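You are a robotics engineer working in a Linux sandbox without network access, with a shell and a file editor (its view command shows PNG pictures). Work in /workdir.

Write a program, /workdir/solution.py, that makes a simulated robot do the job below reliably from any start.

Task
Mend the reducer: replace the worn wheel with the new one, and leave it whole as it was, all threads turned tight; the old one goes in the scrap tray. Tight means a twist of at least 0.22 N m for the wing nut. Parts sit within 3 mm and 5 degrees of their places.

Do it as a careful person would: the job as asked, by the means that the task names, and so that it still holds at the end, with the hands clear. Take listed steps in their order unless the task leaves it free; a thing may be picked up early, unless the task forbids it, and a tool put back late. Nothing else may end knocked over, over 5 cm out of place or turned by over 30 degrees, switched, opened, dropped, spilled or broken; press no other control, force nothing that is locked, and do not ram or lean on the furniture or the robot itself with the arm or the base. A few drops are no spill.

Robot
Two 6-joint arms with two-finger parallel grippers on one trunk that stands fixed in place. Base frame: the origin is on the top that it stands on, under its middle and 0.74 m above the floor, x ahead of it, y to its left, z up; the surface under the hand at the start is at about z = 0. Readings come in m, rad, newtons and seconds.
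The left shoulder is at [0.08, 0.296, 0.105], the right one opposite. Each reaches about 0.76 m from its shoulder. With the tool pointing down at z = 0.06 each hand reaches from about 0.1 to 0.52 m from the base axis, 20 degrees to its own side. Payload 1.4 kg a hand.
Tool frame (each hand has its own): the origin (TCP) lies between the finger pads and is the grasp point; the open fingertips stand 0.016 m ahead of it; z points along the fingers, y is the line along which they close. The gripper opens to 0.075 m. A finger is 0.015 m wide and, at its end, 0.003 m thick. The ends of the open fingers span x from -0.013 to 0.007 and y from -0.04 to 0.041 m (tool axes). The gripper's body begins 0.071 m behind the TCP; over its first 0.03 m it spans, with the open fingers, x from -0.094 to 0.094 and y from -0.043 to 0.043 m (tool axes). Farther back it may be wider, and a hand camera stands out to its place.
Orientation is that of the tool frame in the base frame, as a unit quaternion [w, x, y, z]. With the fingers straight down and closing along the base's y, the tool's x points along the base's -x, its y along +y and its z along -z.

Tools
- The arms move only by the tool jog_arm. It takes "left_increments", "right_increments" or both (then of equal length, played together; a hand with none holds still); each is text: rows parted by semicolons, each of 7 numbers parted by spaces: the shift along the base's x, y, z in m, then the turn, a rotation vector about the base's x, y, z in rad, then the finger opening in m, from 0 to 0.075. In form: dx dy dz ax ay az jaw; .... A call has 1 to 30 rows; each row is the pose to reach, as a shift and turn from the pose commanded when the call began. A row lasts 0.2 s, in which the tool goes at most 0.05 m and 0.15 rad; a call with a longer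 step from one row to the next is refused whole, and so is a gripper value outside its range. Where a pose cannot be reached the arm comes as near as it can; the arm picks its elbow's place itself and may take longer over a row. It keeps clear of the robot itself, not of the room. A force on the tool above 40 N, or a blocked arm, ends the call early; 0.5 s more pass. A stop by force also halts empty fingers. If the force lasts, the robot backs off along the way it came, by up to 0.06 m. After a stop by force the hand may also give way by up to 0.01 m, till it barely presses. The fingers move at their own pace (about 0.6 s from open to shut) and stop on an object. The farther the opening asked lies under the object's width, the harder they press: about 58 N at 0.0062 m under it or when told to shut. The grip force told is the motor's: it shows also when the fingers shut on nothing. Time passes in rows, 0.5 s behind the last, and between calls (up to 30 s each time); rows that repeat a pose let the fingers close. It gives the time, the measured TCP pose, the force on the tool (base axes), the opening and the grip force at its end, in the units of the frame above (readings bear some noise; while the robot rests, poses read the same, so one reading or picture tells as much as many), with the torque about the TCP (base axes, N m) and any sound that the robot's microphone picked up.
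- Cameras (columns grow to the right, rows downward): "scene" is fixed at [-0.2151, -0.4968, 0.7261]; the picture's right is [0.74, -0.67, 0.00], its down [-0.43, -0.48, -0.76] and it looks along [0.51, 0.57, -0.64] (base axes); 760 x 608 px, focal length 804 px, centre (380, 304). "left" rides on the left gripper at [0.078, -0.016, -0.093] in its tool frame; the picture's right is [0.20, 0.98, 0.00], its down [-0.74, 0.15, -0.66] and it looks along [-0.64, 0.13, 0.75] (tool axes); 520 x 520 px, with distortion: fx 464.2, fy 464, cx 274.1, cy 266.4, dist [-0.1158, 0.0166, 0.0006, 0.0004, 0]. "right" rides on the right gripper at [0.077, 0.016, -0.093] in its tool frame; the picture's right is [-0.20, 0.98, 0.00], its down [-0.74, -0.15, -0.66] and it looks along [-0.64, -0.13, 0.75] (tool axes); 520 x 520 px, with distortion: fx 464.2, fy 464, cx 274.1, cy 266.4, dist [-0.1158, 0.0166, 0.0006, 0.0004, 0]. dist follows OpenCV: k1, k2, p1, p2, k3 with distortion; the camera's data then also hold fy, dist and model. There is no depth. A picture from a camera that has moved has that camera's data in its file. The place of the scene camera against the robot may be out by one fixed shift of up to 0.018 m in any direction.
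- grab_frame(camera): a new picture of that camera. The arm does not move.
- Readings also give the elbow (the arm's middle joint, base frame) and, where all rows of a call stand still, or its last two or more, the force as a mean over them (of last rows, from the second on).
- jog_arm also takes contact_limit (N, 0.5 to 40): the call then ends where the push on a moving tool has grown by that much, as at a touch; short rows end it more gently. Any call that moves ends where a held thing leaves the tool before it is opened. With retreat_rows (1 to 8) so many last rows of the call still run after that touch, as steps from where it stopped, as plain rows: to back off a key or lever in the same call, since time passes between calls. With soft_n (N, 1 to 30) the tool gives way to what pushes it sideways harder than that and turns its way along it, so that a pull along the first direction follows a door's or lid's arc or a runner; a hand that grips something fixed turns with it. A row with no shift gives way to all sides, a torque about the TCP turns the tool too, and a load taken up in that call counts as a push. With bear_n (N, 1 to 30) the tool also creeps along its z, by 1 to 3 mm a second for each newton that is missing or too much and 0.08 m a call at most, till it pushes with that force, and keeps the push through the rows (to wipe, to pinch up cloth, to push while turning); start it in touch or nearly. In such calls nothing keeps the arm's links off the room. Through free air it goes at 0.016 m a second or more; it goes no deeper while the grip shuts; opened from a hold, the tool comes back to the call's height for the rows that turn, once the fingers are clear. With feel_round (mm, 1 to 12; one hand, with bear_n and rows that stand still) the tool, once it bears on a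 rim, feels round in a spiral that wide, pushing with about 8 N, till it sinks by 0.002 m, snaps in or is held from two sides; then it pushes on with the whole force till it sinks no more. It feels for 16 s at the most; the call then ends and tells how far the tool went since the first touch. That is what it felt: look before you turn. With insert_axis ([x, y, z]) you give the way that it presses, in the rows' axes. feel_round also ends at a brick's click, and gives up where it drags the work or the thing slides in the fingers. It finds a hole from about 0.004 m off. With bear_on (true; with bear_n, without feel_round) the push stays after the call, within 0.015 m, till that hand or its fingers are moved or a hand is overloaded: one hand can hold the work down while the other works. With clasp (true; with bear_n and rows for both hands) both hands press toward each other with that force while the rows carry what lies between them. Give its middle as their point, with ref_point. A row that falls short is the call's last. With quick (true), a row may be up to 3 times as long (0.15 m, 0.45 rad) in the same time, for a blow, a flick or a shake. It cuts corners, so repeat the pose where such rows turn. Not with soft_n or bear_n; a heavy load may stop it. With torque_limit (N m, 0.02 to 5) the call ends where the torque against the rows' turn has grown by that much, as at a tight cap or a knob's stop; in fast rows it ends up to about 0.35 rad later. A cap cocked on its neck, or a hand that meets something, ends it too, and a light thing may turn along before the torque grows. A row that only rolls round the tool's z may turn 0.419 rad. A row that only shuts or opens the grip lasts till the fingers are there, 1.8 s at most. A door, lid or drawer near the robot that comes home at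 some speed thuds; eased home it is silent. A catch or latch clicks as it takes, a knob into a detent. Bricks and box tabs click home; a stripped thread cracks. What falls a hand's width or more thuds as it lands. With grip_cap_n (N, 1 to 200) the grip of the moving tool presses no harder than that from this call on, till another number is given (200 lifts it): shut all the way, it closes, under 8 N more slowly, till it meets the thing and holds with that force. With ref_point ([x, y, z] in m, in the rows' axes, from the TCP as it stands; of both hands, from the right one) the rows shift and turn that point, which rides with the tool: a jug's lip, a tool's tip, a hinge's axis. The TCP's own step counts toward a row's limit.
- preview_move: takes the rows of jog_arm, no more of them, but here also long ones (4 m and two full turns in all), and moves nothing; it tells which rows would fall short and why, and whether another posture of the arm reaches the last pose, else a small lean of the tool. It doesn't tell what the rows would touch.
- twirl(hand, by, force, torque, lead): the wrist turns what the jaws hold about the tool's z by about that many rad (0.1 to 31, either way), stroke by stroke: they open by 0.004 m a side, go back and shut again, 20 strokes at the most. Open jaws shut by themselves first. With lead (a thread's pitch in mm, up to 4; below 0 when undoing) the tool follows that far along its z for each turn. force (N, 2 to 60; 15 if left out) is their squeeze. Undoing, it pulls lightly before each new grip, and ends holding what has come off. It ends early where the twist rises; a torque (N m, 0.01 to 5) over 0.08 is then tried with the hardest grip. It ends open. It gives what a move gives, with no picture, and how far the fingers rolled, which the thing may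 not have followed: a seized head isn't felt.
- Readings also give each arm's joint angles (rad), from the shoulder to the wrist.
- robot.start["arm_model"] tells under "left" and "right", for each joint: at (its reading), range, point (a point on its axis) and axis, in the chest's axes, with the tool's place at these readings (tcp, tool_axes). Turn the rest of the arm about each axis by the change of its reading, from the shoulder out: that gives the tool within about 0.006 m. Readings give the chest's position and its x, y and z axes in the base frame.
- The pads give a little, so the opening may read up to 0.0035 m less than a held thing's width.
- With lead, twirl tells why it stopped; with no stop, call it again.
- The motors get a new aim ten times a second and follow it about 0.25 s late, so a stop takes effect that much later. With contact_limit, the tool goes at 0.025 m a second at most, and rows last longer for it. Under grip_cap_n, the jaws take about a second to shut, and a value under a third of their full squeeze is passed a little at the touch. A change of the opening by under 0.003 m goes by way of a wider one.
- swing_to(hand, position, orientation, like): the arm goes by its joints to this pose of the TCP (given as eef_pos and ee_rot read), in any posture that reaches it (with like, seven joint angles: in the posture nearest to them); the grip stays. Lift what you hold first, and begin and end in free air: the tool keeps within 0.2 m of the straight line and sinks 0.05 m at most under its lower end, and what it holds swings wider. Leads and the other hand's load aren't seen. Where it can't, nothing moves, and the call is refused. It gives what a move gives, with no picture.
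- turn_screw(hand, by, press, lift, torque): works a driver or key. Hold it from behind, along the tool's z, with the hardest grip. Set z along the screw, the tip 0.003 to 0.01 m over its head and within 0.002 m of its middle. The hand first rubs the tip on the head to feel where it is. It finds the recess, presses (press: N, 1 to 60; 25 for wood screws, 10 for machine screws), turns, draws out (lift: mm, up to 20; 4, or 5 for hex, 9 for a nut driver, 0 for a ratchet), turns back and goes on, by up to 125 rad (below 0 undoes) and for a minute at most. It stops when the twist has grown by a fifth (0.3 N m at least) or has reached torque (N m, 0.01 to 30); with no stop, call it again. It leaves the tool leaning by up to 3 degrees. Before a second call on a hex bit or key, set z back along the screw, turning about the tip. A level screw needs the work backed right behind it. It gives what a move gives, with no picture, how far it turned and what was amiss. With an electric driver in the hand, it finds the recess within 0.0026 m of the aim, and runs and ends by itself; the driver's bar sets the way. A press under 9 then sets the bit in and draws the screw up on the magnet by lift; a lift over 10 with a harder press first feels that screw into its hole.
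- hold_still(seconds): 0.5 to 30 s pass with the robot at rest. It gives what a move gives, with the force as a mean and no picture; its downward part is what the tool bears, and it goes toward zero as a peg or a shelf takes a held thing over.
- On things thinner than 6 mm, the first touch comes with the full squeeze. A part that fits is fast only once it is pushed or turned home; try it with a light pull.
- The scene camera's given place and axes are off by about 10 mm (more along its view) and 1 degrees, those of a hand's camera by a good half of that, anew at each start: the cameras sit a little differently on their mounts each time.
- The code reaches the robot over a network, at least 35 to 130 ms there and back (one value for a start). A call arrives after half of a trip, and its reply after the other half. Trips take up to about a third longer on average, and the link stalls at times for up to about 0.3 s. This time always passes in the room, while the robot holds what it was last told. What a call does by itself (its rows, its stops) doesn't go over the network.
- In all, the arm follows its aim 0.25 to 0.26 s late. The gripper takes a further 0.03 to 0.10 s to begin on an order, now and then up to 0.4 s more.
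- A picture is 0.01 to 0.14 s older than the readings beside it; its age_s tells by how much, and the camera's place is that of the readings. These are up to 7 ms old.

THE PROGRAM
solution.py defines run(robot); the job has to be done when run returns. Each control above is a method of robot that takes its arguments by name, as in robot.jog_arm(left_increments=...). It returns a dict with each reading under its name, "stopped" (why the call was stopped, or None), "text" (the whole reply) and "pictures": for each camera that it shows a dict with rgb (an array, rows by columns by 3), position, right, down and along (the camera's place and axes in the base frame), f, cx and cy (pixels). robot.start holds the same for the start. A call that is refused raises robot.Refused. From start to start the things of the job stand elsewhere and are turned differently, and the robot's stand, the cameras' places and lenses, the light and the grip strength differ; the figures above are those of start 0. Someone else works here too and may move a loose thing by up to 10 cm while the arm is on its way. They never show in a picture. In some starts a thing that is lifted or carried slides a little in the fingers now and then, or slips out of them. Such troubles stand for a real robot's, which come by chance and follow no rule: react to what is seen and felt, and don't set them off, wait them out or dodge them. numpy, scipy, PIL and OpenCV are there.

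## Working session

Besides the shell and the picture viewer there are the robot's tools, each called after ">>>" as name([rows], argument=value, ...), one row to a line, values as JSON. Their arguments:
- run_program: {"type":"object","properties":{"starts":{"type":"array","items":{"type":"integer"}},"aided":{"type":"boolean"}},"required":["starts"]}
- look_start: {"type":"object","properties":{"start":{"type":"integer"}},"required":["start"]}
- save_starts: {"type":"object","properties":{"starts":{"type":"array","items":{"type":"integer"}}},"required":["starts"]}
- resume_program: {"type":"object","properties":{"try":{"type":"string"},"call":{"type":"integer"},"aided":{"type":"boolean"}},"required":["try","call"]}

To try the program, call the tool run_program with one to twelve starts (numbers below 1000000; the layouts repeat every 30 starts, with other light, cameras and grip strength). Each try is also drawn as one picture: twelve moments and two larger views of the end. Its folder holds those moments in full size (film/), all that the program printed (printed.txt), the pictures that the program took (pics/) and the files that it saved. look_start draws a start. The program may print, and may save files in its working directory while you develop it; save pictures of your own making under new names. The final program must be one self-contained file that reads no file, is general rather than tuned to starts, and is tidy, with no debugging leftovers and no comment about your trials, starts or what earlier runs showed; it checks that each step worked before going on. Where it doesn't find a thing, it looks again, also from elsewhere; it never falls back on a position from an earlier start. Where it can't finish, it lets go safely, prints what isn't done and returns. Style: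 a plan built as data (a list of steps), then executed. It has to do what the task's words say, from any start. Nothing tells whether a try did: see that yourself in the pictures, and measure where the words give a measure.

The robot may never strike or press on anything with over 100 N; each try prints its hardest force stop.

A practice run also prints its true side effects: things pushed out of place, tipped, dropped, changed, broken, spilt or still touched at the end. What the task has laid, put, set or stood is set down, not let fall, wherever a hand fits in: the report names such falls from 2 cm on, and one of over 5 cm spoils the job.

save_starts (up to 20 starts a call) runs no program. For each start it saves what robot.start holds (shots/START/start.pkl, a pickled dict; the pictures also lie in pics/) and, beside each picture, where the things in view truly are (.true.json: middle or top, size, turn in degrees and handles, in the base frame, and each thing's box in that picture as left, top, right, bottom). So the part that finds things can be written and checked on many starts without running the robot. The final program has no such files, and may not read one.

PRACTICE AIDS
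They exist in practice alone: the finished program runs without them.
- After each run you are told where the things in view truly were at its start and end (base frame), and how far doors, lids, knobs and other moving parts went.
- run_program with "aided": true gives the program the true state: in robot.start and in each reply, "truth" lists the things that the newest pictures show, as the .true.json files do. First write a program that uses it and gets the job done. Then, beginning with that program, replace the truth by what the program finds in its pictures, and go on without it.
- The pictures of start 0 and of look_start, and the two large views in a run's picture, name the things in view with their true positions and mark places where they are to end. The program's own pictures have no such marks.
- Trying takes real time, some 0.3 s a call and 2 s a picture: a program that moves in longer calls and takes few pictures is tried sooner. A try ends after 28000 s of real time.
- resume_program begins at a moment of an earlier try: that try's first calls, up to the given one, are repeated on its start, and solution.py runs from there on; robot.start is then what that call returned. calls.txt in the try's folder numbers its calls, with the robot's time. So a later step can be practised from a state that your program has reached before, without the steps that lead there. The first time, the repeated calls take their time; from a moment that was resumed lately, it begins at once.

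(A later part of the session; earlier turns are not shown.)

```bash
cd /workdir && cat src/a_geometry.py src/b_vision.py src/c_shapes.py
```

```text
"""Change the worn wheel of a worm reducer.

The job is a list of steps (make_plan, at the end), which run() works through.  Things are found
by laying the edges of their shapes on the pictures of the hand cameras, and the same pictures of
the reducer tell each arm where its tool truly is.  Every step looks or feels whether it worked;
after a mishap the hand gets clear, the part is looked for anew and the step is tried again.

Lengths are in millimetres and angles in radians; metres appear only in the
calls to the robot.  A pose is a 4 x 4 matrix.
"""
import copy
import itertools
import re
from collections import namedtuple

import cv2
import numpy as np
from scipy.spatial import ConvexHull
from scipy.spatial.transform import Rotation


# ---------------------------------------------------------------- geometry

DEG = np.pi / 180
UP = np.array([0.0, 0.0, 1.0])
DOWN = np.diag([-1.0, 1.0, -1.0])


class Trouble(Exception):
    """A step did not work."""


def rot(vector):
    return cv2.Rodrigues(np.asarray(vector, float))[0]


def rotvec(R):
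    return Rotation.from_matrix(R).as_rotvec()


def rz(angle):
    return rot([0, 0, angle])


def pose(p=(0, 0, 0), R=np.eye(3)):
    T = np.eye(4)
    T[:3, :3], T[:3, 3] = R, p
    return T


def upright(x, y, z=0.0, yaw=0.0):
    return pose([x, y, z], rz(yaw))


def inv(T):
    return pose(-T[:3, :3].T @ T[:3, 3], T[:3, :3].T)


def apply(T, points):
    return np.asarray(points, float) @ T[:3, :3].T + T[:3, 3]


def gap(A, B):
    """The shift and the turn, in outer axes, that bring pose B to pose A."""
    return np.r_[A[:3, 3] - B[:3, 3], rotvec(A[:3, :3] @ B[:3, :3].T)]


def nudged(T, step):
    """Pose T after a shift and a turn about its own origin, in outer axes."""
    return pose(T[:3, 3] + step[:3], rot(step[3:]) @ T[:3, :3])


def raised(T, height):
    return pose(T[:3, 3] + height * UP, T[:3, :3])


def yaw_of(T):
    return np.arctan2(-T[0, 1], T[1, 1])


def level(T):
    """Pose T without its lean."""
    return upright(*T[:3, 3], yaw_of(T))


def turned(T, angle):
    return nudged(T, [0, 0, 0, 0, 0, angle])


def heading(angle):
    return np.array([np.cos(angle), np.sin(angle)])


def angle_of(vector):
    return np.arctan2(vector[1], vector[0])


def lean_of(T):
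    return np.arccos(np.clip(T[2, 2], -1, 1))


def wrap(angle, period=2 * np.pi):
    return (angle + period / 2) % period - period / 2


def norm(vectors):
    return np.linalg.norm(vectors, axis=-1)


def unit(vectors):
    return vectors / np.maximum(norm(vectors), 1e-9)[..., None]


def ring(radius, z, at=(0, 0), count=24):
    """Points of a level circle, counterclockwise."""
    a = np.arange(count) * 2 * np.pi / count
    return np.c_[at[0] + radius * np.cos(a), at[1] + radius * np.sin(a), np.full(count, z)]


def rounded_square(half, radius, z):
    """Points of a level square with round corners, counterclockwise."""
    a = np.linspace(0, np.pi / 2, 6)
    corner = np.c_[half - radius + radius * np.cos(a), half - radius + radius * np.sin(a), np.full(6, z)]
    return np.vstack([corner @ rz(k * np.pi / 2).T for k in range(4)])


def box(xs, ys, zs):
    return np.array(list(itertools.product(xs, ys, zs)), float)


# ---------------------------------------------------------------- pictures

# Hue, its tolerance and the least saturation.
COLOURS = {"green": (140, 45, 0.09), "blue": (228, 24, 0.35), "red": (2, 14, 0.38), "gold": (40, 16, 0.38)}


class Shot:
    """One picture with its lens.  `camera` is the best guess of where it was taken."""

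    def __init__(self, picture):
        self.rgb = cv2.GaussianBlur(np.asarray(picture["rgb"], np.float32), (0, 0), 0.7)
        self.K = np.array([[picture["f"], 0, picture["cx"]],
                           [0, picture.get("fy", picture["f"]), picture["cy"]], [0, 0, 1]], float)
        self.dist = np.array(picture.get("dist", np.zeros(5)), float)
        axes = np.c_[picture["right"], picture["down"], picture["along"]]
        self.camera = pose(1000 * np.array(picture["position"]), Rotation.from_matrix(axes).as_matrix())
        self.clear = np.ones(self.rgb.shape[:2], np.uint8)

    def project(self, points):
        """Pixels of points that are given in the camera's axes."""
        depth = np.maximum(points[..., 2], 1.0)
        x, y = np.clip(points[..., 0] / depth, -2, 2), np.clip(points[..., 1] / depth, -2, 2)
        k1, k2, p1, p2, k3 = self.dist
        r = x * x + y * y
        scale = 1 + r * (k1 + r * (k2 + r * k3))
        u = x * scale + 2 * p1 * x * y + p2 * (r + 2 * x * x)
        v = y * scale + 2 * p2 * x * y + p1 * (r + 2 * y * y)
        return np.stack([self.K[0, 0] * u + self.K[0, 2], self.K[1, 1] * v + self.K[1, 2]], -1)

    def pixels(self, points):
        return self.project(apply(inv(self.camera), points))

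    def on_level(self, pixels, z):
        """Where the rays through these pixels meet the level plane at height z."""
        flat = cv2.undistortPoints(np.asarray(pixels, float).reshape(-1, 1, 2), self.K, self.dist)
        rays = np.c_[flat[:, 0], np.ones(len(flat))] @ self.camera[:3, :3].T
        eye = self.camera[:3, 3]
        return eye + rays * ((z - eye[2]) / np.minimum(rays[:, 2], -1e-3))[:, None]

    def shows(self, pixels):
        """Which pixels lie in the picture and are not covered by the hand."""
        rows, columns = self.clear.shape
        u, v = np.round(pixels[..., 0]).astype(int), np.round(pixels[..., 1]).astype(int)
        inside = (u > 3) & (u < columns - 4) & (v > 3) & (v < rows - 4)
        return inside & (self.clear[np.clip(v, 0, rows - 1), np.clip(u, 0, columns - 1)] > 0)

    def mask(self, colour):
        """The pixels of a colour.  Steel has none, and is told by its sharp contrasts."""
        if colour == "steel":
            contrast = cv2.morphologyEx(np.log(cv2.medianBlur(self.rgb.max(2), 5) + 25), cv2.MORPH_GRADIENT, disc(2))
            return cv2.morphologyEx((contrast > 0.3) * cv2.erode(self.clear, disc(2)), cv2.MORPH_CLOSE, disc(6))
        hue, saturation, value = cv2.split(cv2.cvtColor(cv2.GaussianBlur(self.rgb, (0, 0), 1), cv2.COLOR_RGB2HSV))
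        middle, tolerance, least = COLOURS[colour]
        return self.clear * ((np.abs(wrap(hue - middle, 360)) < tolerance) & (saturation > least) & (value > 12))

    def table_top(self):
        """The pixels that are green, or in which the green fades smoothly into glare."""
        green = self.mask("green")
        even = self.clear > np.max([self.mask(colour) for colour in ("steel", "blue", "red", "gold")], 0)
        _, patches = cv2.connectedComponents(cv2.erode(np.uint8(even), disc(3)))
        greenish = np.bincount(patches.ravel(), green.ravel() - 0.25) > 0
        return green | (greenish[patches] & (patches > 0))

    def cover(self, points, margin):
        """Mark what a convex body (camera's axes) hides, and so many pixels round it."""
        hull = cv2.convexHull(np.round(self.project(points)).astype(np.int32))
        cv2.fillConvexPoly(self.clear, hull, 0)
        cv2.polylines(self.clear, [hull], True, 0, 2 * margin + 1)

    def without(self, things, margin):
        """The same picture with these things covered."""
        shot = copy.copy(self)
        shot.clear = self.clear.copy()
        for thing in things:
            for body in thing.shape.bodies:
                shot.cover(apply(inv(self.camera) @ thing.at, body), margin)
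        return shot


def disc(radius):
    return cv2.getStructuringElement(cv2.MORPH_ELLIPSE, (2 * radius + 1, 2 * radius + 1))


def sample(image, pixels):
    grid = np.asarray(pixels, np.float32)
    return cv2.remap(image, grid.reshape(-1, grid.shape[-2], 2), None, cv2.INTER_LINEAR,
                     borderMode=cv2.BORDER_REPLICATE).reshape(grid.shape[:-1] + image.shape[2:])


class Shape:
    """The edges of a part that show in a picture, and the convex bodies that hide them."""

    def __init__(self):
        self.edges = np.zeros((0, 9))       # point, direction, side it is seen from
        self.bodies = []
        self.walls = []

    def line(self, points, step=2.0, closed=False, seen_from=None):
        """Add a chain of edges.  seen_from: a direction, or +1 or -1 for the
        outside or inside of a level loop that runs counterclockwise."""
        points = np.asarray(points, float)
        for a, b in zip(points, np.roll(points, -1, 0) if closed else points[1:]):
            count = max(1, round(norm(b - a) / step))
            along = unit(b - a)
            side = np.zeros(3) if seen_from is None else seen_from
            if np.isscalar(side):
                side = side * np.cross(along, UP)
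            middles = a + np.outer((np.arange(count) + 0.5) / count, b - a)
            self.edges = np.vstack([self.edges, np.c_[middles, np.tile(np.r_[along, side], (count, 1))]])
        return self

    def circle(self, radius, z, at=(0, 0), count=24, seen_from=None):
        return self.line(ring(radius / np.cos(np.pi / count), z, at, count), 99, True, seen_from)

    def body(self, *point_sets):
        points = np.vstack(point_sets)
        self.bodies.append(points)
        self.walls.append(np.unique(ConvexHull(points).equations.round(5), axis=0))
        return self

    def post(self, radius, low, high, at=(0, 0)):
        return self.body(ring(radius, low, at), ring(radius, high, at))

    def add(self, other, T):
        """Take in another shape that stands at T."""
        directions = (other.edges[:, 3:].reshape(-1, 3) @ T[:3, :3].T).reshape(-1, 6)
        self.edges = np.vstack([self.edges, np.c_[apply(T, other.edges[:, :3]), directions]])
        for points in other.bodies:
            self.body(apply(T, points))
        return self

    def hides(self, points, eye):
        """Which points have one of the bodies between themselves and the eye."""
        hidden = np.zeros(len(points), bool)
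        for walls in self.walls:
            height = points @ walls[:, :3].T + walls[:, 3] + 0.25
            rate = (eye - points) @ walls[:, :3].T
            reach = -height / np.where(np.abs(rate) < 1e-9, 1e-9, rate)
            enter = np.where(rate < 0, reach, 0).max(1, initial=0)
            hidden |= enter < np.where(rate >= 0, reach, 1).min(1, initial=1)
        return hidden

    def outline(self, eye):
        """Points and directions of the edges that can be seen from the eye."""
        rows = self.edges[np.sum((eye - self.edges[:, :3]) * self.edges[:, 6:], 1) >= 0]
        return rows[~self.hides(rows[:, :3], eye)]


def traced(shot, shape, T, others=()):
    """Visible edge points of a shape at pose T (camera's axes), their pixels and normals.
    others: (shape, pose in the camera's axes) of things that may hide it."""
    rows = shape.outline(inv(T)[:3, 3])
    seen = apply(T, rows[:, :3])
    pixels = shot.project(seen)
    keep = shot.shows(pixels) & (seen[:, 2] > 10)
    for other, place in others:
        keep &= ~other.hides(apply(inv(place), seen), inv(place)[:3, 3])
    rows, pixels = rows[keep], pixels[keep]
    along = unit(shot.project(apply(T, rows[:, :3] + 0.1 * rows[:, 3:6])) - pixels)
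    return rows, pixels, np.c_[-along[:, 1], along[:, 0]]


def nearest_edges(shot, pixels, normals, reach):
    """Offset along each normal to the likeliest colour edge, and a weight for its strength."""
    offsets = np.arange(-reach - 1.5, reach + 1.6, 0.5)
    colours = sample(shot.rgb, pixels[:, None] + offsets[:, None] * normals[:, None])
    slope = norm(colours[:, 4:] - colours[:, :-4]) / 2
    light = (colours[:, 3:-3].mean(2) + 40) / 120
    before, middle, after = slope[:, :-2], slope[:, 1:-1], slope[:, 2:]
    strength = np.where((middle >= before) & (middle > after), np.maximum(middle / light - 2.0, 0), 0)
    strength = strength / (strength + 8)
    places = offsets[3:-3] + 0.25 * (after - before) / np.maximum(2 * middle - before - after, 1e-3)
    best = np.argmax(strength * np.exp(-(offsets[3:-3] / reach) ** 2), 1)
    index = np.arange(len(pixels))
    return np.clip(places[index, best], -reach, reach), strength[index, best]


class Fit:
    """Parameters that lay the edges of shapes on the edges in pictures.

    sights(x) lists (shot, shape, pose in that camera's axes, hiding things).
    The parameters start at zero, with the standard deviations `spread`.
    """

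    def __init__(self, sights, spread, reaches=(8, 5, 3, 2, 2), start=None):
        spread = np.asarray(spread, float)
        x = np.zeros(len(spread)) if start is None else np.asarray(start) / spread
        self.score = self.count = 0
        self.information = np.zeros((len(x), len(x)))
        for reach in reaches:
            moved = [sights((x + 1e-3 * e) * spread) for e in np.eye(len(x))]
            found = []
            for k, (shot, shape, T, others) in enumerate(sights(x * spread)):
                rows, pixels, normals = traced(shot, shape, T, others)
                if len(rows):
                    rates = [np.sum((shot.project(apply(m[k][2], rows[:, :3])) - pixels) * normals, 1) / 1e-3
                             for m in moved]
                    found.append(np.c_[(*nearest_edges(shot, pixels, normals, reach), *rates)])
            if not found:
                self.score = self.count = 0
                break
            found = np.vstack(found)
            offset, strength, J = found[:, 0], found[:, 1], found[:, 2:]
            step = np.zeros(len(x))
            for width in (1.0, 0.7, 0.5, 0.4, 0.4):
                weight = strength / (1 + ((offset - J @ step) / (width * reach)) ** 2) ** 2
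                H = J.T @ (J * weight[:, None]) * 2 / reach
                step = np.linalg.solve(H + np.eye(len(x)), J.T @ (weight * offset) * 2 / reach - x)
            x = x + step
            self.count = len(offset)
            self.score = np.mean(np.minimum(2 * strength, 1) * np.exp(-((offset - J @ step) / 1.2) ** 2))
            self.information = H / np.outer(spread, spread)
        self.x = x * spread


def slide(shot, pixel_sets, reach):
    """Slide outlines (pixels, normals) over the picture, by up to `reach` pixels.
    Gives (score, index of the outline, shift) for each, the best first."""
    if not hasattr(shot, "responses"):
        small = cv2.resize(shot.rgb, None, fx=0.5, fy=0.5, interpolation=cv2.INTER_AREA)
        dx, dy = (cv2.Sobel(small, cv2.CV_32F, *order) / 8 for order in ((1, 0), (0, 1)))
        light = (small.mean(2) + 40) / 120
        whole = np.sum(dx * dx + dy * dy, 2)
        strength = whole / (whole + (9 * light) ** 2) * shot.clear[::2, ::2][:len(small), :small.shape[1]]
        shot.responses = []
        for a in np.arange(12) * np.pi / 12:
            share = np.sum((dx * np.cos(a) + dy * np.sin(a)) ** 2, 2) / (whole + 1e-6)
            spread = cv2.dilate((strength * share ** 6).astype(np.float32), np.ones((2, 2)))
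            shot.responses.append(cv2.GaussianBlur(spread, (0, 0), 0.9))
    half, results = int(reach / 2), []
    padded = [np.pad(r, half + 1) for r in shot.responses]
    most = max(len(pixels) for pixels, _ in pixel_sets)
    for index, (pixels, normals) in enumerate(pixel_sets):
        total = np.zeros((2 * half + 1, 2 * half + 1), np.float32)
        bins = np.round(np.arctan2(normals[:, 1], normals[:, 0]) * 12 / np.pi).astype(int) % 12
        for (u, v), b in zip(np.round(pixels / 2 + 0.25).astype(int) + 1, bins):
            total += padded[b][v:v + 2 * half + 1, u:u + 2 * half + 1]
        v, u = np.unravel_index(np.argmax(total), total.shape)
        results.append((total[v, u] / max(len(pixels), 0.7 * most, 1), index, 2.0 * np.array([u - half, v - half])))
    return sorted(results, key=lambda result: -result[0])


def swung(shot, T, centre, shift):
    """Pose T (camera's axes) turned about the camera so that `centre` moves by `shift` pixels."""
    before = apply(T, centre)
    flat = cv2.undistortPoints((shot.project(before) + shift).reshape(1, 1, 2), shot.K, shot.dist)
    return pose(R=rot(np.cross(unit(before), unit(np.r_[flat[0, 0], 1])))) @ T


def refined(views, shape, T, spread, axes=np.eye(3), reaches=(6, 4, 3, 2, 2)):
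    """The fit of a shape that stands near T; its pose is the fit's `at`.
    views: pictures, each with the things that may hide the shape in it.
    spread: the likely shifts (mm) and turns (degrees) in the given axes."""
    def placed(x):
        return frame @ nudged(np.eye(4), x) @ inv(frame) @ T
    frame = pose(apply(T, shape.edges[:, :3].mean(0)), axes)
    fit = Fit(lambda x: [(shot, shape, inv(shot.camera) @ placed(x), others) for shot, others in views],
              np.multiply(spread, [1, 1, 1, DEG, DEG, DEG]), reaches)
    fit.at = placed(fit.x)
    fit.score *= min(1, fit.count / 30)
    return fit


def likely_poses(shot, shape, guesses, others, reach, count=3):
    """The best of some guessed poses, each shifted on its level by up to `reach` pixels."""
    outlines = [traced(shot, shape, inv(shot.camera) @ T, others)[1:] for T in guesses]
    for _, k, shift in slide(shot, outlines, reach)[:count]:
        middle = apply(guesses[k], shape.edges[:, :3].mean(0))
        yield pose(shot.on_level(shot.pixels(middle) + shift, middle[2])[0] - middle) @ guesses[k]


def distinct(scored, apart, count):
    """The best few of some (score, place), of which no two are nearer than `apart`."""
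    best = []
    for score, place in sorted(scored, key=lambda pair: -pair[0]):
        if len(best) < count and all(norm(place - other) > apart for _, other in best):
            best.append((score, place))
    return best


def likely_places(shot, thing, places):
    """The likeliest of these places on the table for a coloured thing, as (score, place)."""
    places = places[shot.shows(shot.pixels(places + thing.height / 2 * UP))]
    hull = np.vstack([ring(thing.radius, z, count=8) for z in (0, thing.height)])
    corners = shot.pixels(places[:, None] + hull)
    middle, half = (corners.max(1) + corners.min(1)) / 2, (corners.max(1) - corners.min(1)) / 2

    def inside(mask, scale):
        sums = cv2.integral(mask)
        (u0, v0), (u1, v1) = (np.clip(np.round(middle + side * scale * half), 0, mask.shape[::-1]).astype(int).T
                              for side in (-1, 1))
        return sums[v1, u1] - sums[v0, u1] - sums[v1, u0] + sums[v0, u0]

    def around(mask):
        return inside(mask, 1.4) - inside(mask, 1.0)
    colour, margin = shot.mask(thing.colour), around(shot.clear) + 1
    score = inside(colour, 0.9) / (3.24 * half.prod(1)) - 1.5 * around(colour) / margin
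    score *= np.minimum(around(shot.table_top()) / margin / 0.3, 1)
    return distinct(zip(score[score > 0.07], places[score > 0.07]), thing.radius + 40, 3)


def patch_of(shot, colour, others):
    """Some pixels of the largest patch of a colour that belongs to none of the other things,
    and has the table or the reducer round it rather than paper."""
    mask = shot.without([other for other in others if other.colour == colour], 12).mask(colour)
    mask, ground = cv2.morphologyEx(mask, cv2.MORPH_OPEN, disc(3)), shot.table_top() | shot.mask("blue")
    _, labels, sizes, _ = cv2.connectedComponentsWithStats(mask)
    for label in 1 + np.argsort(-sizes[1:, cv2.CC_STAT_AREA])[:8]:
        patch = np.uint8(labels == label)
        if ground[cv2.dilate(patch, disc(14)) > cv2.dilate(mask, disc(6))].sum() > 3 * np.sqrt(patch.sum()):
            pixels = np.argwhere(patch)[:, ::-1].astype(float)
            return pixels[::len(pixels) // 150 + 1]
    return np.zeros((0, 2))


def enclosed(pixels, outline):
    """The share of the pixels that lie within an outline."""
    if len(outline) < 3 or not len(pixels):
        return 0.0
    ways = heading(np.arange(16) * np.pi / 8)
    return np.mean(np.all(pixels @ ways < (outline @ ways).max(0) + 2, 1))


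def any_pose(views, patches, part):
    """The best fit of a part that may lie in any way, on the table or on the reducer,
    from several pictures and the patches of its colour in them."""
    def merit(fit):
        shares = [enclosed(patch, shot.pixels(apply(fit.at, shape.edges[:, :3])))
                  for (shot, _), patch in zip(views, patches)]
        return (fit.score - 0.2) * fit.count * np.mean(shares) ** 2
    shape, corners, fits = part.all_round, np.vstack(part.shape.bodies), []
    middle = (corners.min(0) + corners.max(0)) / 2
    for (shot, others), patch in zip(views, patches):
        if not len(patch):
            continue
        guesses = [inv(shot.camera) @ pose(shot.on_level(patch.mean(0), z)[0], R) @ pose(-middle)
                   for R in part.attitudes() for z in (np.max((middle - corners) @ R[2]), 75)]
        outlines = [traced(shot, shape, guess)[1:] for guess in guesses]
        found = [(score * enclosed(patch, outlines[k][0] + shift) ** 2, k, shift)
                 for score, k, shift in slide(shot, outlines, part.radius + 10)]
        for _, k, shift in sorted(found, reverse=True)[:10]:
            T = shot.camera @ swung(shot, guesses[k], middle, shift)
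            T = refined([(shot, others)], shape, T, [10] * 6, reaches=(8, 6, 4, 3, 2)).at
            fits.append(refined(views, shape, T, [10] * 6, reaches=(12, 8, 6, 4, 3, 2, 2)))
    for _ in range(2):
        best = max(fits, key=merit).at
        fits += [refined(views, shape, best @ pose(middle, rot(turn)) @ pose(-middle), [10] * 6,
                         reaches=(10, 8, 6, 4, 3, 2, 2)) for turn in np.r_[np.eye(3), -np.eye(3)] * [0.17, 0.17, 0.08]]
    return max(fits, key=merit)


def keyway_turn(shot, T):
    """By how many teeth (as an angle) a wheel's keyway lies off the x axis of its pose T."""
    grey, turns = shot.rgb.mean(2) + 10, np.arange(30) * 12 * DEG

    def brightness(radius):
        patch = box((radius - 0.4, radius, radius + 0.4), np.linspace(-1.5, 1.5, 5), [32])
        return np.log(sample(grey, shot.pixels(apply(T, [patch @ rz(a).T for a in turns]))))
    slot, face = brightness(9.1), brightness(11.8)
    return turns[np.argmax(np.abs(face - slot).mean(1) + 0.5 * (face - slot).mean(1))]


def key_turn(shot, T):
    """By what angle the dark key on the bare shaft lies off the x axis of a wheel's seat T; 0 if it does not show."""
    grey, turns = shot.rgb.max(2) + 10, np.arange(-45, 46) * DEG

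    def brightness(across):
        patch = box([9.3], across, range(3, 16, 2))
        return np.log(sample(grey, shot.pixels(apply(T, [patch @ rz(a).T for a in turns])))).mean(1)
    contrast = brightness((-2.7, 2.7)) - brightness((-1.2, 0, 1.2))
    return turns[np.argmax(contrast)] if contrast.max() > 0.3 else 0


# ---------------------------------------------------------------- the hand and the parts

TIP = 14.5              # the fingertips, ahead of the TCP
PADS = 8                # where the fingers bear on a part, ahead of the TCP


def finger_shape(jaw):
    """Both fingers in the tool's axes."""
    shape = Shape()
    for side in (-1, 1):
        def placed(points):
            return (np.array(points, float) + [0, jaw / 2, 0]) * [1, side, 1]
        shape.line(placed([(5.72, 2.95, 13.4), (5.78, 7.59, -12.7), (5.97, 20.9, -45)]), 1.7)
        shape.line(placed([(5.72, 0.6, 14.4), (5.72, 2.2, 14.4)]), 0.4)
        shape.line(placed([(4.7, 0.08, 14.6), (-5.5, 0.08, 14.6)]), 1, seen_from=[0, -side, 0])
        shape.line(placed([(-5.5, 0.08, 14.6), (-18.6, 0.11, 0), (-54.85, 2.6, -40)]), 3, seen_from=[0, -side, 0])
        knee = box((-30, 5.8), (0, 7.6), [-12.7])
        shape.body(placed(box((-5.5, 5.7), (0, 3), [TIP])), placed(knee))
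        shape.body(placed(knee), placed(box((-70, 6), (2, 27), [-58])))
    return shape


def hand_points(jaw):
    """Points on the underside of the fingers, the gripper and its camera, in the tool's axes."""
    fingers = [box(np.linspace(1.2 * (z - TIP) - 8, 6, 8), np.linspace(-1, 1, 7) * (jaw / 2 + thickness), [z])
               for z, thickness in [(TIP, 3), (0, 5.5), (-13, 8), (-25, 13), (-37, 18), (-49, 23)]]
    body = box(np.linspace(-96, 6, 9), np.linspace(-1, 1, 9) * max(43, jaw / 2 + 27), [-60])
    camera = box(np.linspace(20, 125, 8), (-30, -15, 0, 15, 30), [-71])
    return np.vstack([*fingers, body, camera])


STUDS = [(-40, 40), (40, -40)]
DOWELS = [(-40, -40), (40, 40)]


def housing_shape():
    """The open reducer; its origin is on the table under the shaft."""
    shape = Shape().line(rounded_square(51.13, 10.2, 52), 3, True).circle(33.88, 52, count=64)
    shape.circle(6, 90.2, seen_from=1).circle(7.5, 88.6, seen_from=-1)
    shape.line([(-52.3, -22.2, 10.15), (-52.3, 22.2, 10.15), (-52.3, 22.2, 42.8), (-52.3, -22.2, 42.8)],
               3, True, [-1, 0, -0.2])
    for k in range(4):
        corner = [(x, y, z) for x, y in [(0, 49), (49, 0), (51, 45), (45, 51)] for z in (0, 51)]
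        for wall in (corner, box((34.5, 51.5), (-43, 43), (0, 51))):
            shape.body(wall @ rz(k * np.pi / 2).T)
    for at in STUDS:
        shape.post(3, 52, 71, at)
    return shape.post(7.5, 20, 88.7).body(box((17, 66), (-76, -50), (0, 48)))


def cover_shape(holes=True):
    shape = Shape().line(rounded_square(51.95, 11, 10), 3, True).circle(12.87, 26, count=32).circle(9.45, 26)
    shape.circle(19, 25.15, seen_from=1).circle(18.87, 10, seen_from=1)
    for at in (STUDS + DOWELS) * holes:
        shape.circle(3.3, 9.65, at, 16)
    return shape.post(19, 10, 25).body(rounded_square(51.9, 10.2, 3), rounded_square(51.9, 10.2, 9))


def closed_shape():
    """The reducer with its cover on."""
    shape = housing_shape().add(cover_shape(holes=False), upright(0, 0, 48))
    for at in DOWELS:
        shape.circle(2, 57.25, at, 12)
    return shape


def wheel_shape(root, crest):
    """A wheel with its keyway along x; root and crest are half the width of a tooth."""
    shape = Shape().circle(15, 30.93, count=48, seen_from=1).circle(14.15, 32, count=48, seen_from=-1)
    shape.line(ring(7.98, 31.87, count=36)[2:-1], 9, seen_from=1)
    shape.line(ring(7.69, 31.17, count=36)[2:-1], 9, seen_from=-1)
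    shape.line([(8.4, -2.28, 32), (10, -2.28, 32), (10, 2.28, 32), (8.4, 2.28, 32)], 0.45)
    for k in range(30):
        R = rz((12 * k - 0.4) * DEG).T
        for side in (-1, 1):
            shape.line(np.array([(28, side * root, 16.6), (30.6, side * crest, 16.6)]) @ R, 1.3, seen_from=UP)
    return shape.post(14.5, 16, 31).post(27, 0, 16)


def fallen_wheel_shape(root, crest):
    """A wheel with the edges of its side and its underside too."""
    shape = wheel_shape(root, crest).circle(15, 0, count=48).circle(7.8, 0, count=32).circle(15, 16.6, count=48)
    for k in range(30):
        R = rz((12 * k - 0.4) * DEG).T
        for side in (-1, 1):
            shape.line(np.array([(28, side * root, 0), (30.6, side * crest, 0)]) @ R, 1.3, seen_from=-UP)
            shape.line(box([30.6], [side * crest], (1, 16)) @ R, 5, seen_from=R[0])
    return shape


def spacer_shape():
    shape = Shape().circle(11, 11.55, count=40, seen_from=1).circle(10.68, 12, count=40, seen_from=-1)
    shape.circle(7.88, 11.5, count=32, seen_from=1).circle(7.7, 11.22, count=32, seen_from=-1)
    return shape.circle(11, 0.5, seen_from=1).post(10.8, 0, 11)


def nut_shape():
    """A wing nut with its wings along x."""
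    shape = Shape().circle(7, 11.1, count=32, seen_from=1).circle(6.12, 12.3, count=32, seen_from=-1)
    shape.circle(3.5, 11.86, count=20).circle(6.9, 0.2, seen_from=1)
    wing = [(6, 4), (12.5, 7), (17.8, 15), (16.3, 20.8), (12.2, 21.3), (5.3, 12)]
    for end in (-1, 1):
        top = np.array([(11.95, -1.78, 21.56), (16.86, -1.78, 21.09), (16.86, 1.78, 21.09), (11.95, 1.78, 21.56)])
        shape.line(top * [end, 1, 1], 1, True)
        for side in (-1.6, 1.6):
            shape.line([(5.25 * end, side, 13.5), (11.95 * end, side, 21.56)], 1.5)
        shape.body([(x * end, y, z) for x, z in wing for y in (-1.4, 1.4)])
    return shape.post(6.8, 0, 10.3)


def tray_shape():
    shape = Shape()
    for k, (half, length) in enumerate([(62, 68), (77, 53)] * 2):
        R = rz(k * np.pi / 2).T
        shape.line(box([half], (-length, length), [35]) @ R, 4)
        shape.line(box([half + 6.8], (-length, length), [34.5]) @ R, 2, seen_from=0.1 * UP - R[0])
        shape.body(box((half + 0.5, half + 6), (-length - 9, length + 9), (0, 34)) @ R)
    return shape.body(box((-62, 62), (-77, 77), (0, 4)))
```

```bash
cd /workdir && cat src/f_things.py src/g_bench.py
```

```text
# ---------------------------------------------------------------- what is on the table

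YAWS = np.arange(36) * 10 * DEG
LEAD = 1.0              # of the studs' thread

# A line through a part's axis along which the fingers can hold it, with the degrees
# by which the hand may be pitched about that line.
Span = namedtuple("Span", "height width pitches")


class Thing:
    """Something that stands on the table or rides on a `carrier`: the reducer, the tray or a hand.
    It looks the same after a turn by `period`; radius and height are those of its bulk."""

    def __init__(self, name, shape, radius, height, period, colour):
        self.name, self.shape, self.radius, self.height = name, shape, radius, height
        self.period, self.colour = period, colour
        self.carrier = self.local = None
        self.fallen, self.spans = False, ()

    @property
    def at(self):
        """Its pose, or None while it has not been found."""
        base = self.carrier.at if self.carrier else np.eye(4)
        return None if base is None or self.local is None else base @ self.local

    def put(self, T, carrier=None):
        self.carrier, self.local = carrier, inv(carrier.at) @ T if carrier else T

    def turns(self):
        """Turns to try when looking for it."""
        count = int(self.period * self.radius / 6 + 0.5)
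        return np.arange(-count, count + 1) * self.period / (2 * count + 1)


class Part(Thing):
    """A part that slides on the shaft or a stud.

    width, opening: of the fingers when they hold it and when they let it go
    hold, grips:    the TCP's height over its foot, and the hand's possible yaws against its own
    seat:           its place in the reducer
    peg, rest:      the heights of its foot where it meets the shaft or stud, and where it stops sliding
    failed:         the hand's yaws in the grips that have failed since the last good one

    While it counts as `fallen` it may lean by up to `topple`, shows the edges of the shape
    `all_round`, and is taken across one of its `spans`.  Let go at a lean within one of the
    ranges `steady` (degrees), it rights itself or stays as it is.
    """

    def __init__(self, *look, width, opening, hold, grips, weight, seat, peg, rest,
                 topple=0, all_round=None, spans=(), steady=((0, 25),)):
        super().__init__(*look)
        self.width, self.opening, self.hold, self.grips, self.weight = width, opening, hold, grips, weight
        self.seat, self.peg, self.rest, self.failed = seat, peg, rest, []
        self.topple, self.all_round, self.spans, self.steady = topple, all_round or self.shape, spans, steady
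        self.hull = np.vstack([ring(r, z) for r in np.linspace(0, self.radius, 5) for z in (0, self.height)]
                              + self.shape.bodies)

    def grip_pose(self, T, yaw):
        return hand_pose(*T[:3, 3] + self.hold * UP, yaw)

    def failures(self, yaw):
        return np.sum(np.abs(wrap(np.subtract(self.failed, yaw))) < 0.3)

    def attitudes(self):
        """Turns that cover all the ways in which it may lie after a fall."""
        step = 1.3 / np.sqrt(self.radius) + 0.03
        for lean in np.linspace(0, self.topple, round(self.topple / step) + 1):
            for side in np.linspace(0, 2 * np.pi, round(2 * np.pi * np.sin(lean) / step) + 1, endpoint=False):
                for spin in np.linspace(0, self.period, max(1, round(self.period / step)), endpoint=False):
                    yield rot(lean * np.r_[heading(side), 0]) @ rz(spin)


def wing_nut(name, stud):
    return Part(name, nut_shape(), 18, 22, np.pi, "steel", width=12.7, opening=44, hold=16.3, grips=YAWS[::18],
                weight=0.2, seat=upright(*stud, 58), peg=71, rest=64)


def side_cover():
    return Part("cover", cover_shape(), 64, 12, np.pi / 2, "blue", width=37.2, opening=56, hold=26.5,
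                grips=YAWS[::9] + np.pi / 4, weight=2.5, seat=upright(0, 0, 48), peg=90, rest=48,
                topple=65 * DEG, spans=[Span(20.5, 37.2, range(-60, 31, 5))])


def spacer():
    return Part("spacer", spacer_shape(), 11, 12, 0, "steel", width=20.9, opening=38, hold=18.3, grips=YAWS,
                weight=0.2, seat=upright(0, 0, 50), peg=90, rest=50)


def wheel(name, root, crest):
    return Part(name, wheel_shape(root, crest), 31, 17, 12 * DEG, "gold", width=29.3, opening=37, hold=33.5,
                grips=YAWS, weight=4, seat=upright(0, 0, 18), peg=90, rest=18,
                topple=np.pi, all_round=fallen_wheel_shape(root, crest), steady=[(0, 57), (82, 92), (133, 142)],
                spans=[Span(27, 29.3, range(-90, 31, 5)), Span(9, 60.5, range(-180, 180, 5))])


def trunk():
    thing = Thing("trunk", Shape().post(52, 0, 48).post(42, 48, 95), 52, 95, 0, None)
    thing.put(np.eye(4))
    return thing


class Table:
    """A map of the table: the cells that have been `viewed`, those in which its `bare` top showed,
    and those of them in which it was plainly `green`."""

    CELL = 4

    def __init__(self):
        self.places = np.mgrid[-80:640:self.CELL, -720:720:self.CELL, 0:1][..., 0].transpose(1, 2, 0).astype(float)
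        self.viewed, self.bare, self.green = np.zeros((3, *self.places.shape[:2]), bool)
        self.slope = np.zeros(self.bare.shape, np.float32)

    def showing(self, shot, mask):
        """The cells that fall on a mask in a picture."""
        pixels = shot.pixels(self.places)
        return shot.shows(pixels) & (sample(mask, pixels) > 0)

    def note(self, shot, things):
        """Enter a picture.  Whatever hides a wide part of the table right up to its back, and is neither
        one of the things nor the red tray, is taken to lean back steeply, as the leaflet on its stand does."""
        self.viewed |= self.showing(shot, shot.clear - shot.mask("red"))
        self.bare |= self.showing(shot, cv2.erode(shot.table_top(), disc(2)))
        self.green |= self.showing(shot, cv2.erode(shot.mask("green"), disc(2)))
        self.slope[:] = 0
        hidden = (~self.green & (self.heights(things, 16) == 0)) * cv2.dilate(np.uint8(self.viewed), disc(3))
        _, patches = cv2.connectedComponents(cv2.morphologyEx(hidden, cv2.MORPH_OPEN, disc(12)))
        at_back = (np.cumsum(self.green[::-1], 0)[::-1] < 4) & (patches > 0)
        hidden = cv2.dilate(np.uint8(np.isin(patches, patches[at_back])), np.ones((1, 17)))
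        self.slope = 2 * self.CELL * np.cumsum(hidden, 0, np.float32)

    def cells(self, points):
        index = np.round((points[..., :2] - self.places[0, 0, :2]) / self.CELL).astype(np.int32)
        return tuple(np.clip(index, 0, np.subtract(self.bare.shape, 1)).T)

    def heights(self, things, margin):
        """How high the slope and the things reach in each cell, each made wider by `margin`."""
        heights = self.slope.copy()
        bodies = [apply(thing.at, body) for thing in things for body in thing.shape.bodies]
        for body in sorted(bodies, key=lambda body: body[:, 2].max()):
            hull = cv2.convexHull(np.column_stack(self.cells(body)[::-1]).astype(np.int32))
            cv2.fillConvexPoly(heights, hull, body[:, 2].max())
        return cv2.dilate(heights, disc(round(margin / self.CELL)))

    def room(self, clear):
        """How far each cell is from the nearest one that is not clear."""
        return self.CELL * cv2.distanceTransform(np.uint8(clear), cv2.DIST_L2, 5)

    def free_places(self, radius, things, arms, liking, count=5):
        """Places for a part that all these arms reach; those with most room, and best liked, first."""
        room = self.room(self.bare & (self.heights(things, 0) == 0))
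        merit = np.minimum(room, max(radius + 35, 70)) + liking
        usable = (room > radius + 10) & (self.places[..., 0] > 90)
        for arm in arms:
            distance = norm(self.places[..., :2] - arm.foot)
            usable &= (distance > 180) & (distance < 395)
            merit -= 0.15 * np.maximum(distance - 300, 0)
        for _ in range(count):
            if usable.any():
                place = self.places[usable][np.argmax(merit[usable])]
                usable &= norm(self.places - place) > 30
                yield upright(*place)


# ---------------------------------------------------------------- looking and moving about

SEEN = 0.5              # the least score of a fit that is believed
PLAIN = 0.66            # the same for a thing that is not where it was expected
GLIMPSED = 0.38         # the same for a part that has fallen
REACH = 405             # how far from its foot an arm works with ease


class Bench:
    """Knows the arms and the things, finds the things and moves the hands between them.
    `main` is the arm that works on the reducer, `arm` the one in use."""

    def __init__(self, robot):
        self.robot, self.table = robot, Table()
        self.arms = [Arm(robot, side) for side in ("left", "right")]
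        self.main = self.arm = None
        self.open_shape, self.closed_shape = housing_shape(), closed_shape()
        self.reducer = Thing("reducer", self.closed_shape, 64, 58, np.pi / 2, "blue")
        self.tray = Thing("scrap tray", tray_shape(), 88, 35, np.pi, "red")
        self.nuts = [wing_nut("first wing nut", STUDS[0]), wing_nut("second wing nut", STUDS[1])]
        self.cover, self.spacer = side_cover(), spacer()
        self.worn, self.new = wheel("worn wheel", 1.16, 0.39), wheel("new wheel", 1.89, 0.95)
        self.parts = [*self.nuts, self.cover, self.spacer, self.worn, self.new]
        self.things = [trunk(), self.reducer, self.tray, *self.parts]
        for part in self.parts[:-1]:
            part.carrier, part.local = self.reducer, part.seat
        self.bulk = Thing("reducer with its nuts", closed_shape(), 64, 80, np.pi / 2, "blue")
        self.bulk.carrier, self.bulk.local = self.reducer, np.eye(4)
        for nut in self.nuts:
            self.bulk.shape.post(nut.radius, 0, 80, nut.seat[:2, 3])
        self.scene_error = np.zeros(3)

    @property
    def held(self):
        return next((part for part in self.parts if part.carrier in self.arms), None)

    def besides(self, *things):
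        """All other things whose places are known."""
        return [thing for thing in self.things if thing not in things and thing.at is not None]

    def put(self, thing, T, carrier=None):
        thing.put(T, carrier)
        self.reducer.shape = self.closed_shape if self.seated(self.cover) else self.open_shape

    def seated(self, part):
        return part.carrier is self.reducer and part.local[2, 3] < part.rest + 1.5

    # moving

    def travel(self, goal, jaw=None, within=None):
        """Go up, round the arm's foot over everything in the way, and down to the goal."""
        arm, part = self.arm, self.held
        points = hand_points(max(jaw or 0, arm.width))
        if part:
            points = np.vstack([points, apply(part.local, part.hull * [1.1, 1.1, 1]) + [0, 0, 8]])
        ends = np.array([(arm.distance(T), arm.bearing(T), wrap(yaw_of(T) - arm.bearing(T)), T[2, 3])
                         for T in (arm.at, goal)])
        out, around, roll, _ = np.abs(ends[1] - ends[0])
        count = int(max(np.hypot(out, around * ends[:, 0].max()) / 30, roll / 0.27)) + 2
        way = [hand_pose(*arm.foot + r * heading(a), z, a + w) for r, a, w, z in np.linspace(*ends, count)]
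        way[1:-1] = [self.drawn_in(T, points + [0, 0, min(T[2, 3] - 135, 0)]) for T in way[1:-1]]
        heights = np.maximum(self.table.heights(self.besides(part), 16), 35 if arm.calibrated else 115)
        needs = [max(T[2, 3], min(T[2, 3] + 10 - self.clearance(apply(T, points), heights), 165)) for T in way]
        tops = np.minimum(np.maximum.accumulate(needs), np.maximum.accumulate(needs[::-1])[::-1])
        way = [arm.leaning(raised(T, top - T[2, 3])) for T, top in zip(way, tops)]
        arm.go(way[0], way[0] if jaw in (None, arm.jaw) else jaw, *way[1:], arm.leaning(goal),
               within=within, quick=not part)

    def clearance(self, points, heights):
        """How far these points are above whatever stands under them."""
        under = heights[self.table.cells(points)]
        return np.min(points[:, 2] - under, where=under > 0, initial=np.inf)

    def drawn_in(self, T, points):
        """Pose T, brought nearer to the arm's foot till the wrist and these points of the tool clear the slope."""
        arm, slope = self.arm, self.table.slope
        while self.clearance(np.r_[apply(T, points), arm.wrist_points(T)], slope) < 0 and arm.distance(T) > 165:
            T = pose(np.r_[-8 * heading(arm.bearing(T)), 0]) @ T
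        return T

    def withdraw(self, outward=0.25):
        """Bring the hand close to its own foot, high up, turned away from the middle by `outward`."""
        bearing = outward * np.sign(self.arm.foot[1])
        self.travel(hand_pose(*self.arm.foot + 175 * heading(bearing), 145, bearing), None if self.held else 75)

    def use(self, arm):
        if self.arm not in (None, arm):
            self.withdraw()
        self.arm = arm
        if self.main and not arm.calibrated:
            self.calibrate()

    def arm_for(self, T, favourite):
        """The arm for working at T: the favourite if it reaches, else the nearer one."""
        if favourite and favourite.distance(T) < REACH:
            return favourite
        return min(self.arms, key=lambda arm: arm.distance(T))

    # looking

    def view(self, middle, turn, above):
        """A picture of a place, from so far round it and with the TCP so far above it."""
        arm = self.arm
        yaw = arm.bearing(middle) + turn
        away = middle[:2, 3] - (0.65 * above - 16) * heading(yaw) - arm.foot
        place = arm.foot + unit(away) * np.clip(norm(away), 150, 345 if arm.calibrated else 320)
        if norm(away) > 345:
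            yaw = angle_of(middle[:2, 3] - place + 60 * heading(yaw))
        height = max(middle[2, 3] + above, 0 if arm.calibrated else 140)
        self.travel(self.drawn_in(hand_pose(*place, height, yaw), hand_points(75) - 25 * UP), None if self.held else 75)
        return arm.snap()

    def in_front(self, shot, T, *things):
        """What may hide these things in a picture, if they are near T."""
        return [(other.shape, inv(shot.camera) @ other.at) for other in self.besides(*things)
                if other.carrier in self.arms or norm(other.at[:2, 3] - T[:2, 3]) < 170]

    def sight(self, shot, **options):
        """Bring the arm and the reducer into agreement by a picture; tells whether it was seen."""
        arm, reducer = self.arm, self.reducer
        others = self.in_front(shot, reducer.at, reducer, self.seated(self.cover) and self.cover)
        seen = arm.sight(shot, reducer.shape, reducer.at, others if arm.calibrated else (), **options)
        if seen and arm is self.main:
            moved = arm.shed_slide() @ reducer.at
            reducer.put(upright(*moved[:2, 3], 0, yaw_of(moved)))
            shot.camera = arm.at @ arm.mount
        return seen

    def align(self, shot):
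        if not (self.sight(shot) or self.held is self.cover or self.sight(shot, slip=6, search=50)):
            raise Trouble("the reducer is not where it was")

    def calibrate(self):
        """Learn the errors of the arm in use from pictures of its fingers and of the reducer."""
        arm, seen = self.arm, 0
        for outward in (0.25, 0.8, -0.3):
            self.withdraw(outward)
            if arm.find_mount():
                break
        else:
            raise Trouble(f"the {arm.side} camera does not show its fingers")
        arm.pivot = self.reducer.at
        for turn, above in [(0, 85), (1.5, 65), (0.7, 55), (-0.8, 60), (-1.5, 70)]:
            shot = self.view(raised(self.reducer.at, 58), turn if arm is self.main else turn / 3, above)
            if self.sight(shot, search=30 if seen else 100):
                seen, arm.calibrated = seen + 1, True
                if arm is self.main:
                    self.orient(shot)
        if seen < 3:
            arm.errors, arm.doubt, arm.calibrated = np.zeros(18), np.diag(ERROR_SPREAD ** 2), False
            raise Trouble(f"the {arm.side} camera does not show the reducer")

    def orient(self, shot):
        """Of the four ways in which the square reducer may stand, take the one that explains most."""
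        whole = closed_shape()
        for nut in self.nuts:
            whole.add(nut.shape, nut.seat)
        ways = [turned(self.reducer.at, k * np.pi / 2) for k in range(4)]
        fits = [refined([(shot, ())], whole, T, [0.5] * 6, reaches=(3, 2)) for T in ways]
        merits = [(fit.score - 0.4) * fit.count - (10 if k else 0) for k, fit in enumerate(fits)]
        self.reducer.put(ways[np.argmax(merits)])

    def match(self, shot, thing, guesses, spread, reach, shape=None):
        """The best fit of a thing in a picture, from guessed poses that may be `reach` pixels off."""
        others = self.in_front(shot, guesses[0], thing, thing is self.cover and self.seated(thing) and self.reducer)
        if not self.arm.calibrated:
            guesses = [raised(T, z) for T in guesses for z in range(-24, 25, 12)]
            others, spread = (), (10, 10, 12, 5, 5, 6)
        shape = shape or thing.shape
        return max((refined([(shot, others)], shape, T, spread, reaches=(8, 6, 4, 3, 2, 2)[thing.radius < 40:])
                    for T in likely_poses(shot, shape, guesses, others, reach)), key=lambda fit: fit.score)

    def spots(self, shot, thing):
        """The places within reach at which a picture shows the colour of a thing, as (score, place)."""
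        others = [other for other in self.besides(thing, self.tray) if other.carrier is not thing]
        places = self.table.places[::2, ::2].reshape(-1, 3)
        distances = np.min([norm(places[:, :2] - arm.foot) for arm in self.arms], 0)
        places = places[(places[:, 0] > 10) & (distances > 100) & (distances < 480)]
        return likely_places(shot.without(others, 6), thing, places)

    def standing(self, shot, thing, T, reach):
        """The best fit of a thing that stands near T, turned in any way.  Its like does not count."""
        fit = self.match(shot, thing, [turned(T, turn) for turn in thing.turns()], (4, 4, 2.5, 0.4, 0.4, 5), reach)
        if thing in self.parts and any(norm(other.at[:3, 3] - fit.at[:3, 3]) < 10
                                       for other in self.besides(thing, self.tray)):
            fit.score = 0
        return fit

    def recognise(self, shot, thing):
        """Find a thing that stands on the table or in the tray, anywhere in a picture."""
        spots = [(score, upright(*place, yaw_of(thing.at))) for score, place in self.spots(shot, thing)]
        fits = [self.standing(shot, thing, T, thing.radius + 12) for _, T in spots]
        fit = max([self.standing(shot, thing, thing.at, 70)] + [fit for fit in fits if fit.score > PLAIN],
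                  key=lambda fit: fit.score)
        if fit.score < SEEN:
            if spots and spots[0][0] > 0.2 and thing.colour != "steel":
                thing.put(spots[0][1])
            return False
        thing.fallen = False
        if thing is self.reducer:
            thing.put(upright(*apply(fit.at, 55 * UP)[:2], 0, yaw_of(fit.at)))
        else:
            thing.put(turned(level(fit.at), keyway_turn(shot, fit.at) if thing is self.new else 0), thing.carrier)
        return True

    def follow(self, shot, thing):
        """Measure anew a thing that stands about where it is thought to; tells whether it does."""
        fit = self.match(shot, thing, [thing.at], (3, 3, 1.5, 0.3, 0.3, 3), 20)
        if fit.score > SEEN:
            thing.put(level(fit.at), thing.carrier)
        return fit.score > SEEN

    def on_peg(self, shot, part, reach=0):
        """Measure how high a part sits on its shaft or stud, and how it is turned; tells whether it does."""
        base = self.reducer.at @ upright(*part.seat[:2, 3], 0, yaw_of(inv(self.reducer.at) @ part.at))
        guesses = [turned(raised(base, z), turn)
                   for z in np.arange(part.seat[2, 3], min(part.rest + 22, part.peg), 2) for turn in part.turns()]
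        fit = self.match(shot, part, guesses, (0.3, 0.3, 2, 0.3, 0.3, 5), reach)
        if fit.score > SEEN:
            part.fallen = False
            self.put(part, upright(*base[:2, 3], fit.at[2, 3], yaw_of(fit.at)), self.reducer)
        return fit.score > SEEN

    def see(self, thing):
        """Look at the place of a thing, from other sides too if need be; tells whether it is there."""
        for turn in (0, 0.6, -0.6, 0.2):
            before = thing.at
            shot = self.view(raised(thing.at, thing.height), turn, max(60, 1.3 * thing.radius))
            if self.arm.calibrated and not self.held:
                self.table.note(shot, self.besides())
            if self.recognise(shot, thing) and norm(thing.at[:2, 3] - before[:2, 3]) < 40:
                return True
        return False

    def survey(self, part):
        """Look from three sides and from high up for a part that has fallen; tells whether it lies there."""
        def look(place, turn):
            shot = self.view(upright(*place[:2], 50), turn, 85)
            return shot, patch_of(shot, part.colour, self.besides(part))
        shot, patch = look(part.at[:3, 3], 0)
        if not len(patch):
            return False
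        place = shot.on_level(patch.mean(0), 35)[0]
        shots, patches = zip(*[look(place, turn) for turn in (0, 0.8, -0.8)])
        if not any(len(patch) for patch in patches):
            return False
        part.put(pose(place, part.at[:3, :3]))
        fit = any_pose([(shot, self.in_front(shot, part.at, part)) for shot in shots], patches, part)
        if fit.score < GLIMPSED:
            return False
        turn = yaw_of(part.at) - yaw_of(fit.at)
        part.put(fit.at @ upright(0, 0, 0, turn - wrap(turn, part.period)))
        if lean_of(part.at) > 6 * DEG or part.at[2, 3] > 10:
            return True
        part.put(upright(*part.at[:2, 3], 0, yaw_of(part.at)))
        return self.see(part)

    def fell_back(self, part):
        """Look from high up whether a part that has fallen is on the shaft again."""
        self.use(self.main)
        shot = self.view(raised(self.reducer.at, 50), 0, 85)
        self.sight(shot)
        return self.on_peg(shot, part, 8)

    def vacant(self, T, radius):
        """Look whether the table is still empty round T."""
        shot = self.view(T, 0, 100).without(self.besides(), 14)
        taken = self.table.showing(shot, shot.mask("steel")) & (norm(self.table.places - T[:3, 3]) < radius + 4)
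        if taken.sum() > 5:
            self.table.bare &= cv2.dilate(np.uint8(taken), disc(10)) == 0
        return taken.sum() <= 5

    def sweep(self):
        """Pictures of the table all round the arm in use."""
        for outward in (1.1, 0.6, 0.1, -0.4, -0.9, -1.35):
            self.withdraw(outward)
            yield self.arm.snap()

    def clues(self, thing):
        """Places at which to look for a thing: its last, what the scene camera shows, what the hands' do."""
        def merit(shot, place):
            return 0 if thing.fallen else self.standing(shot, thing, upright(*place), thing.radius + 12).score
        if thing.local is not None:
            yield thing.at[:3, 3]
        if thing.fallen:
            yield self.reducer.at[:3, 3]
        scene = Shot(self.robot.grab_frame(camera="scene")["pictures"]["scene"])
        scene.camera = pose(self.scene_error) @ scene.camera
        if thing.colour != "steel":
            yield from [place for score, place in self.spots(scene, thing)[:2] if score > 0.12]
        for arm in sorted(self.arms, key=lambda arm: arm is not self.arm):
            self.use(arm)
            found = [(score + merit(shot, place), place)
                     for shot in self.sweep() for score, place in self.spots(shot, thing)]
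            yield from [place for score, place in distinct(found, 60, 2) if score > 0.15]

    def find(self, thing, favourite=None):
        """Find a thing on the table, with the favourite arm if it reaches; tells whether it was found."""
        last, carrier = thing.at, thing.carrier
        for place in self.clues(thing):
            self.put(thing, upright(*place[:2], 0, 0 if last is None else yaw_of(last)))
            self.use(self.arm_for(thing.at, favourite or self.main))
            if self.survey(thing) if thing.fallen else self.see(thing):
                return True
        self.put(thing, last, carrier)
        return False

    def inspect(self, part):
        """Look for a part on its shaft or stud; tells whether it is there."""
        self.use(self.main)
        for turn in (0, 0.7, -0.7):
            shot = self.view(raised(self.reducer.at @ part.seat, part.height), turn,
                             part.peg + 28 - part.seat[2, 3] - part.height)
            if not (self.sight(shot) or self.sight(shot, slip=6, search=50)):
                self.find(self.reducer)
            elif self.on_peg(shot, part):
                return True
        return False

    def locate(self, thing, favourite=None):
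        """Find a thing wherever it is, looking first where it was last.
        If it is not found standing, the next search takes it for fallen."""
        mounted = thing.carrier is self.reducer or thing.fallen and self.fell_back(thing)
        if not (mounted and self.inspect(thing) or self.find(thing, favourite)
                or thing in self.parts and thing.local is not None and self.inspect(thing)):
            thing.fallen = bool(thing.spans)
            raise Trouble(f"the {thing.name} is not to be seen")

    def find_reducer(self):
        self.main = None
        self.locate(self.reducer)
        self.main = self.arm_for(self.reducer.at, None)
        self.use(self.main)
        for score, place in self.spots(Shot(self.robot.start["pictures"]["scene"]), self.reducer)[:1]:
            if score > 0.4 and norm(self.reducer.at[:3, 3] - place) < 80:
                self.scene_error = self.reducer.at[:3, 3] - place

    def map_table(self):
        self.use(self.main)
        for shot in self.sweep():
            self.sight(shot, search=20)
            self.table.note(shot, self.besides())
```

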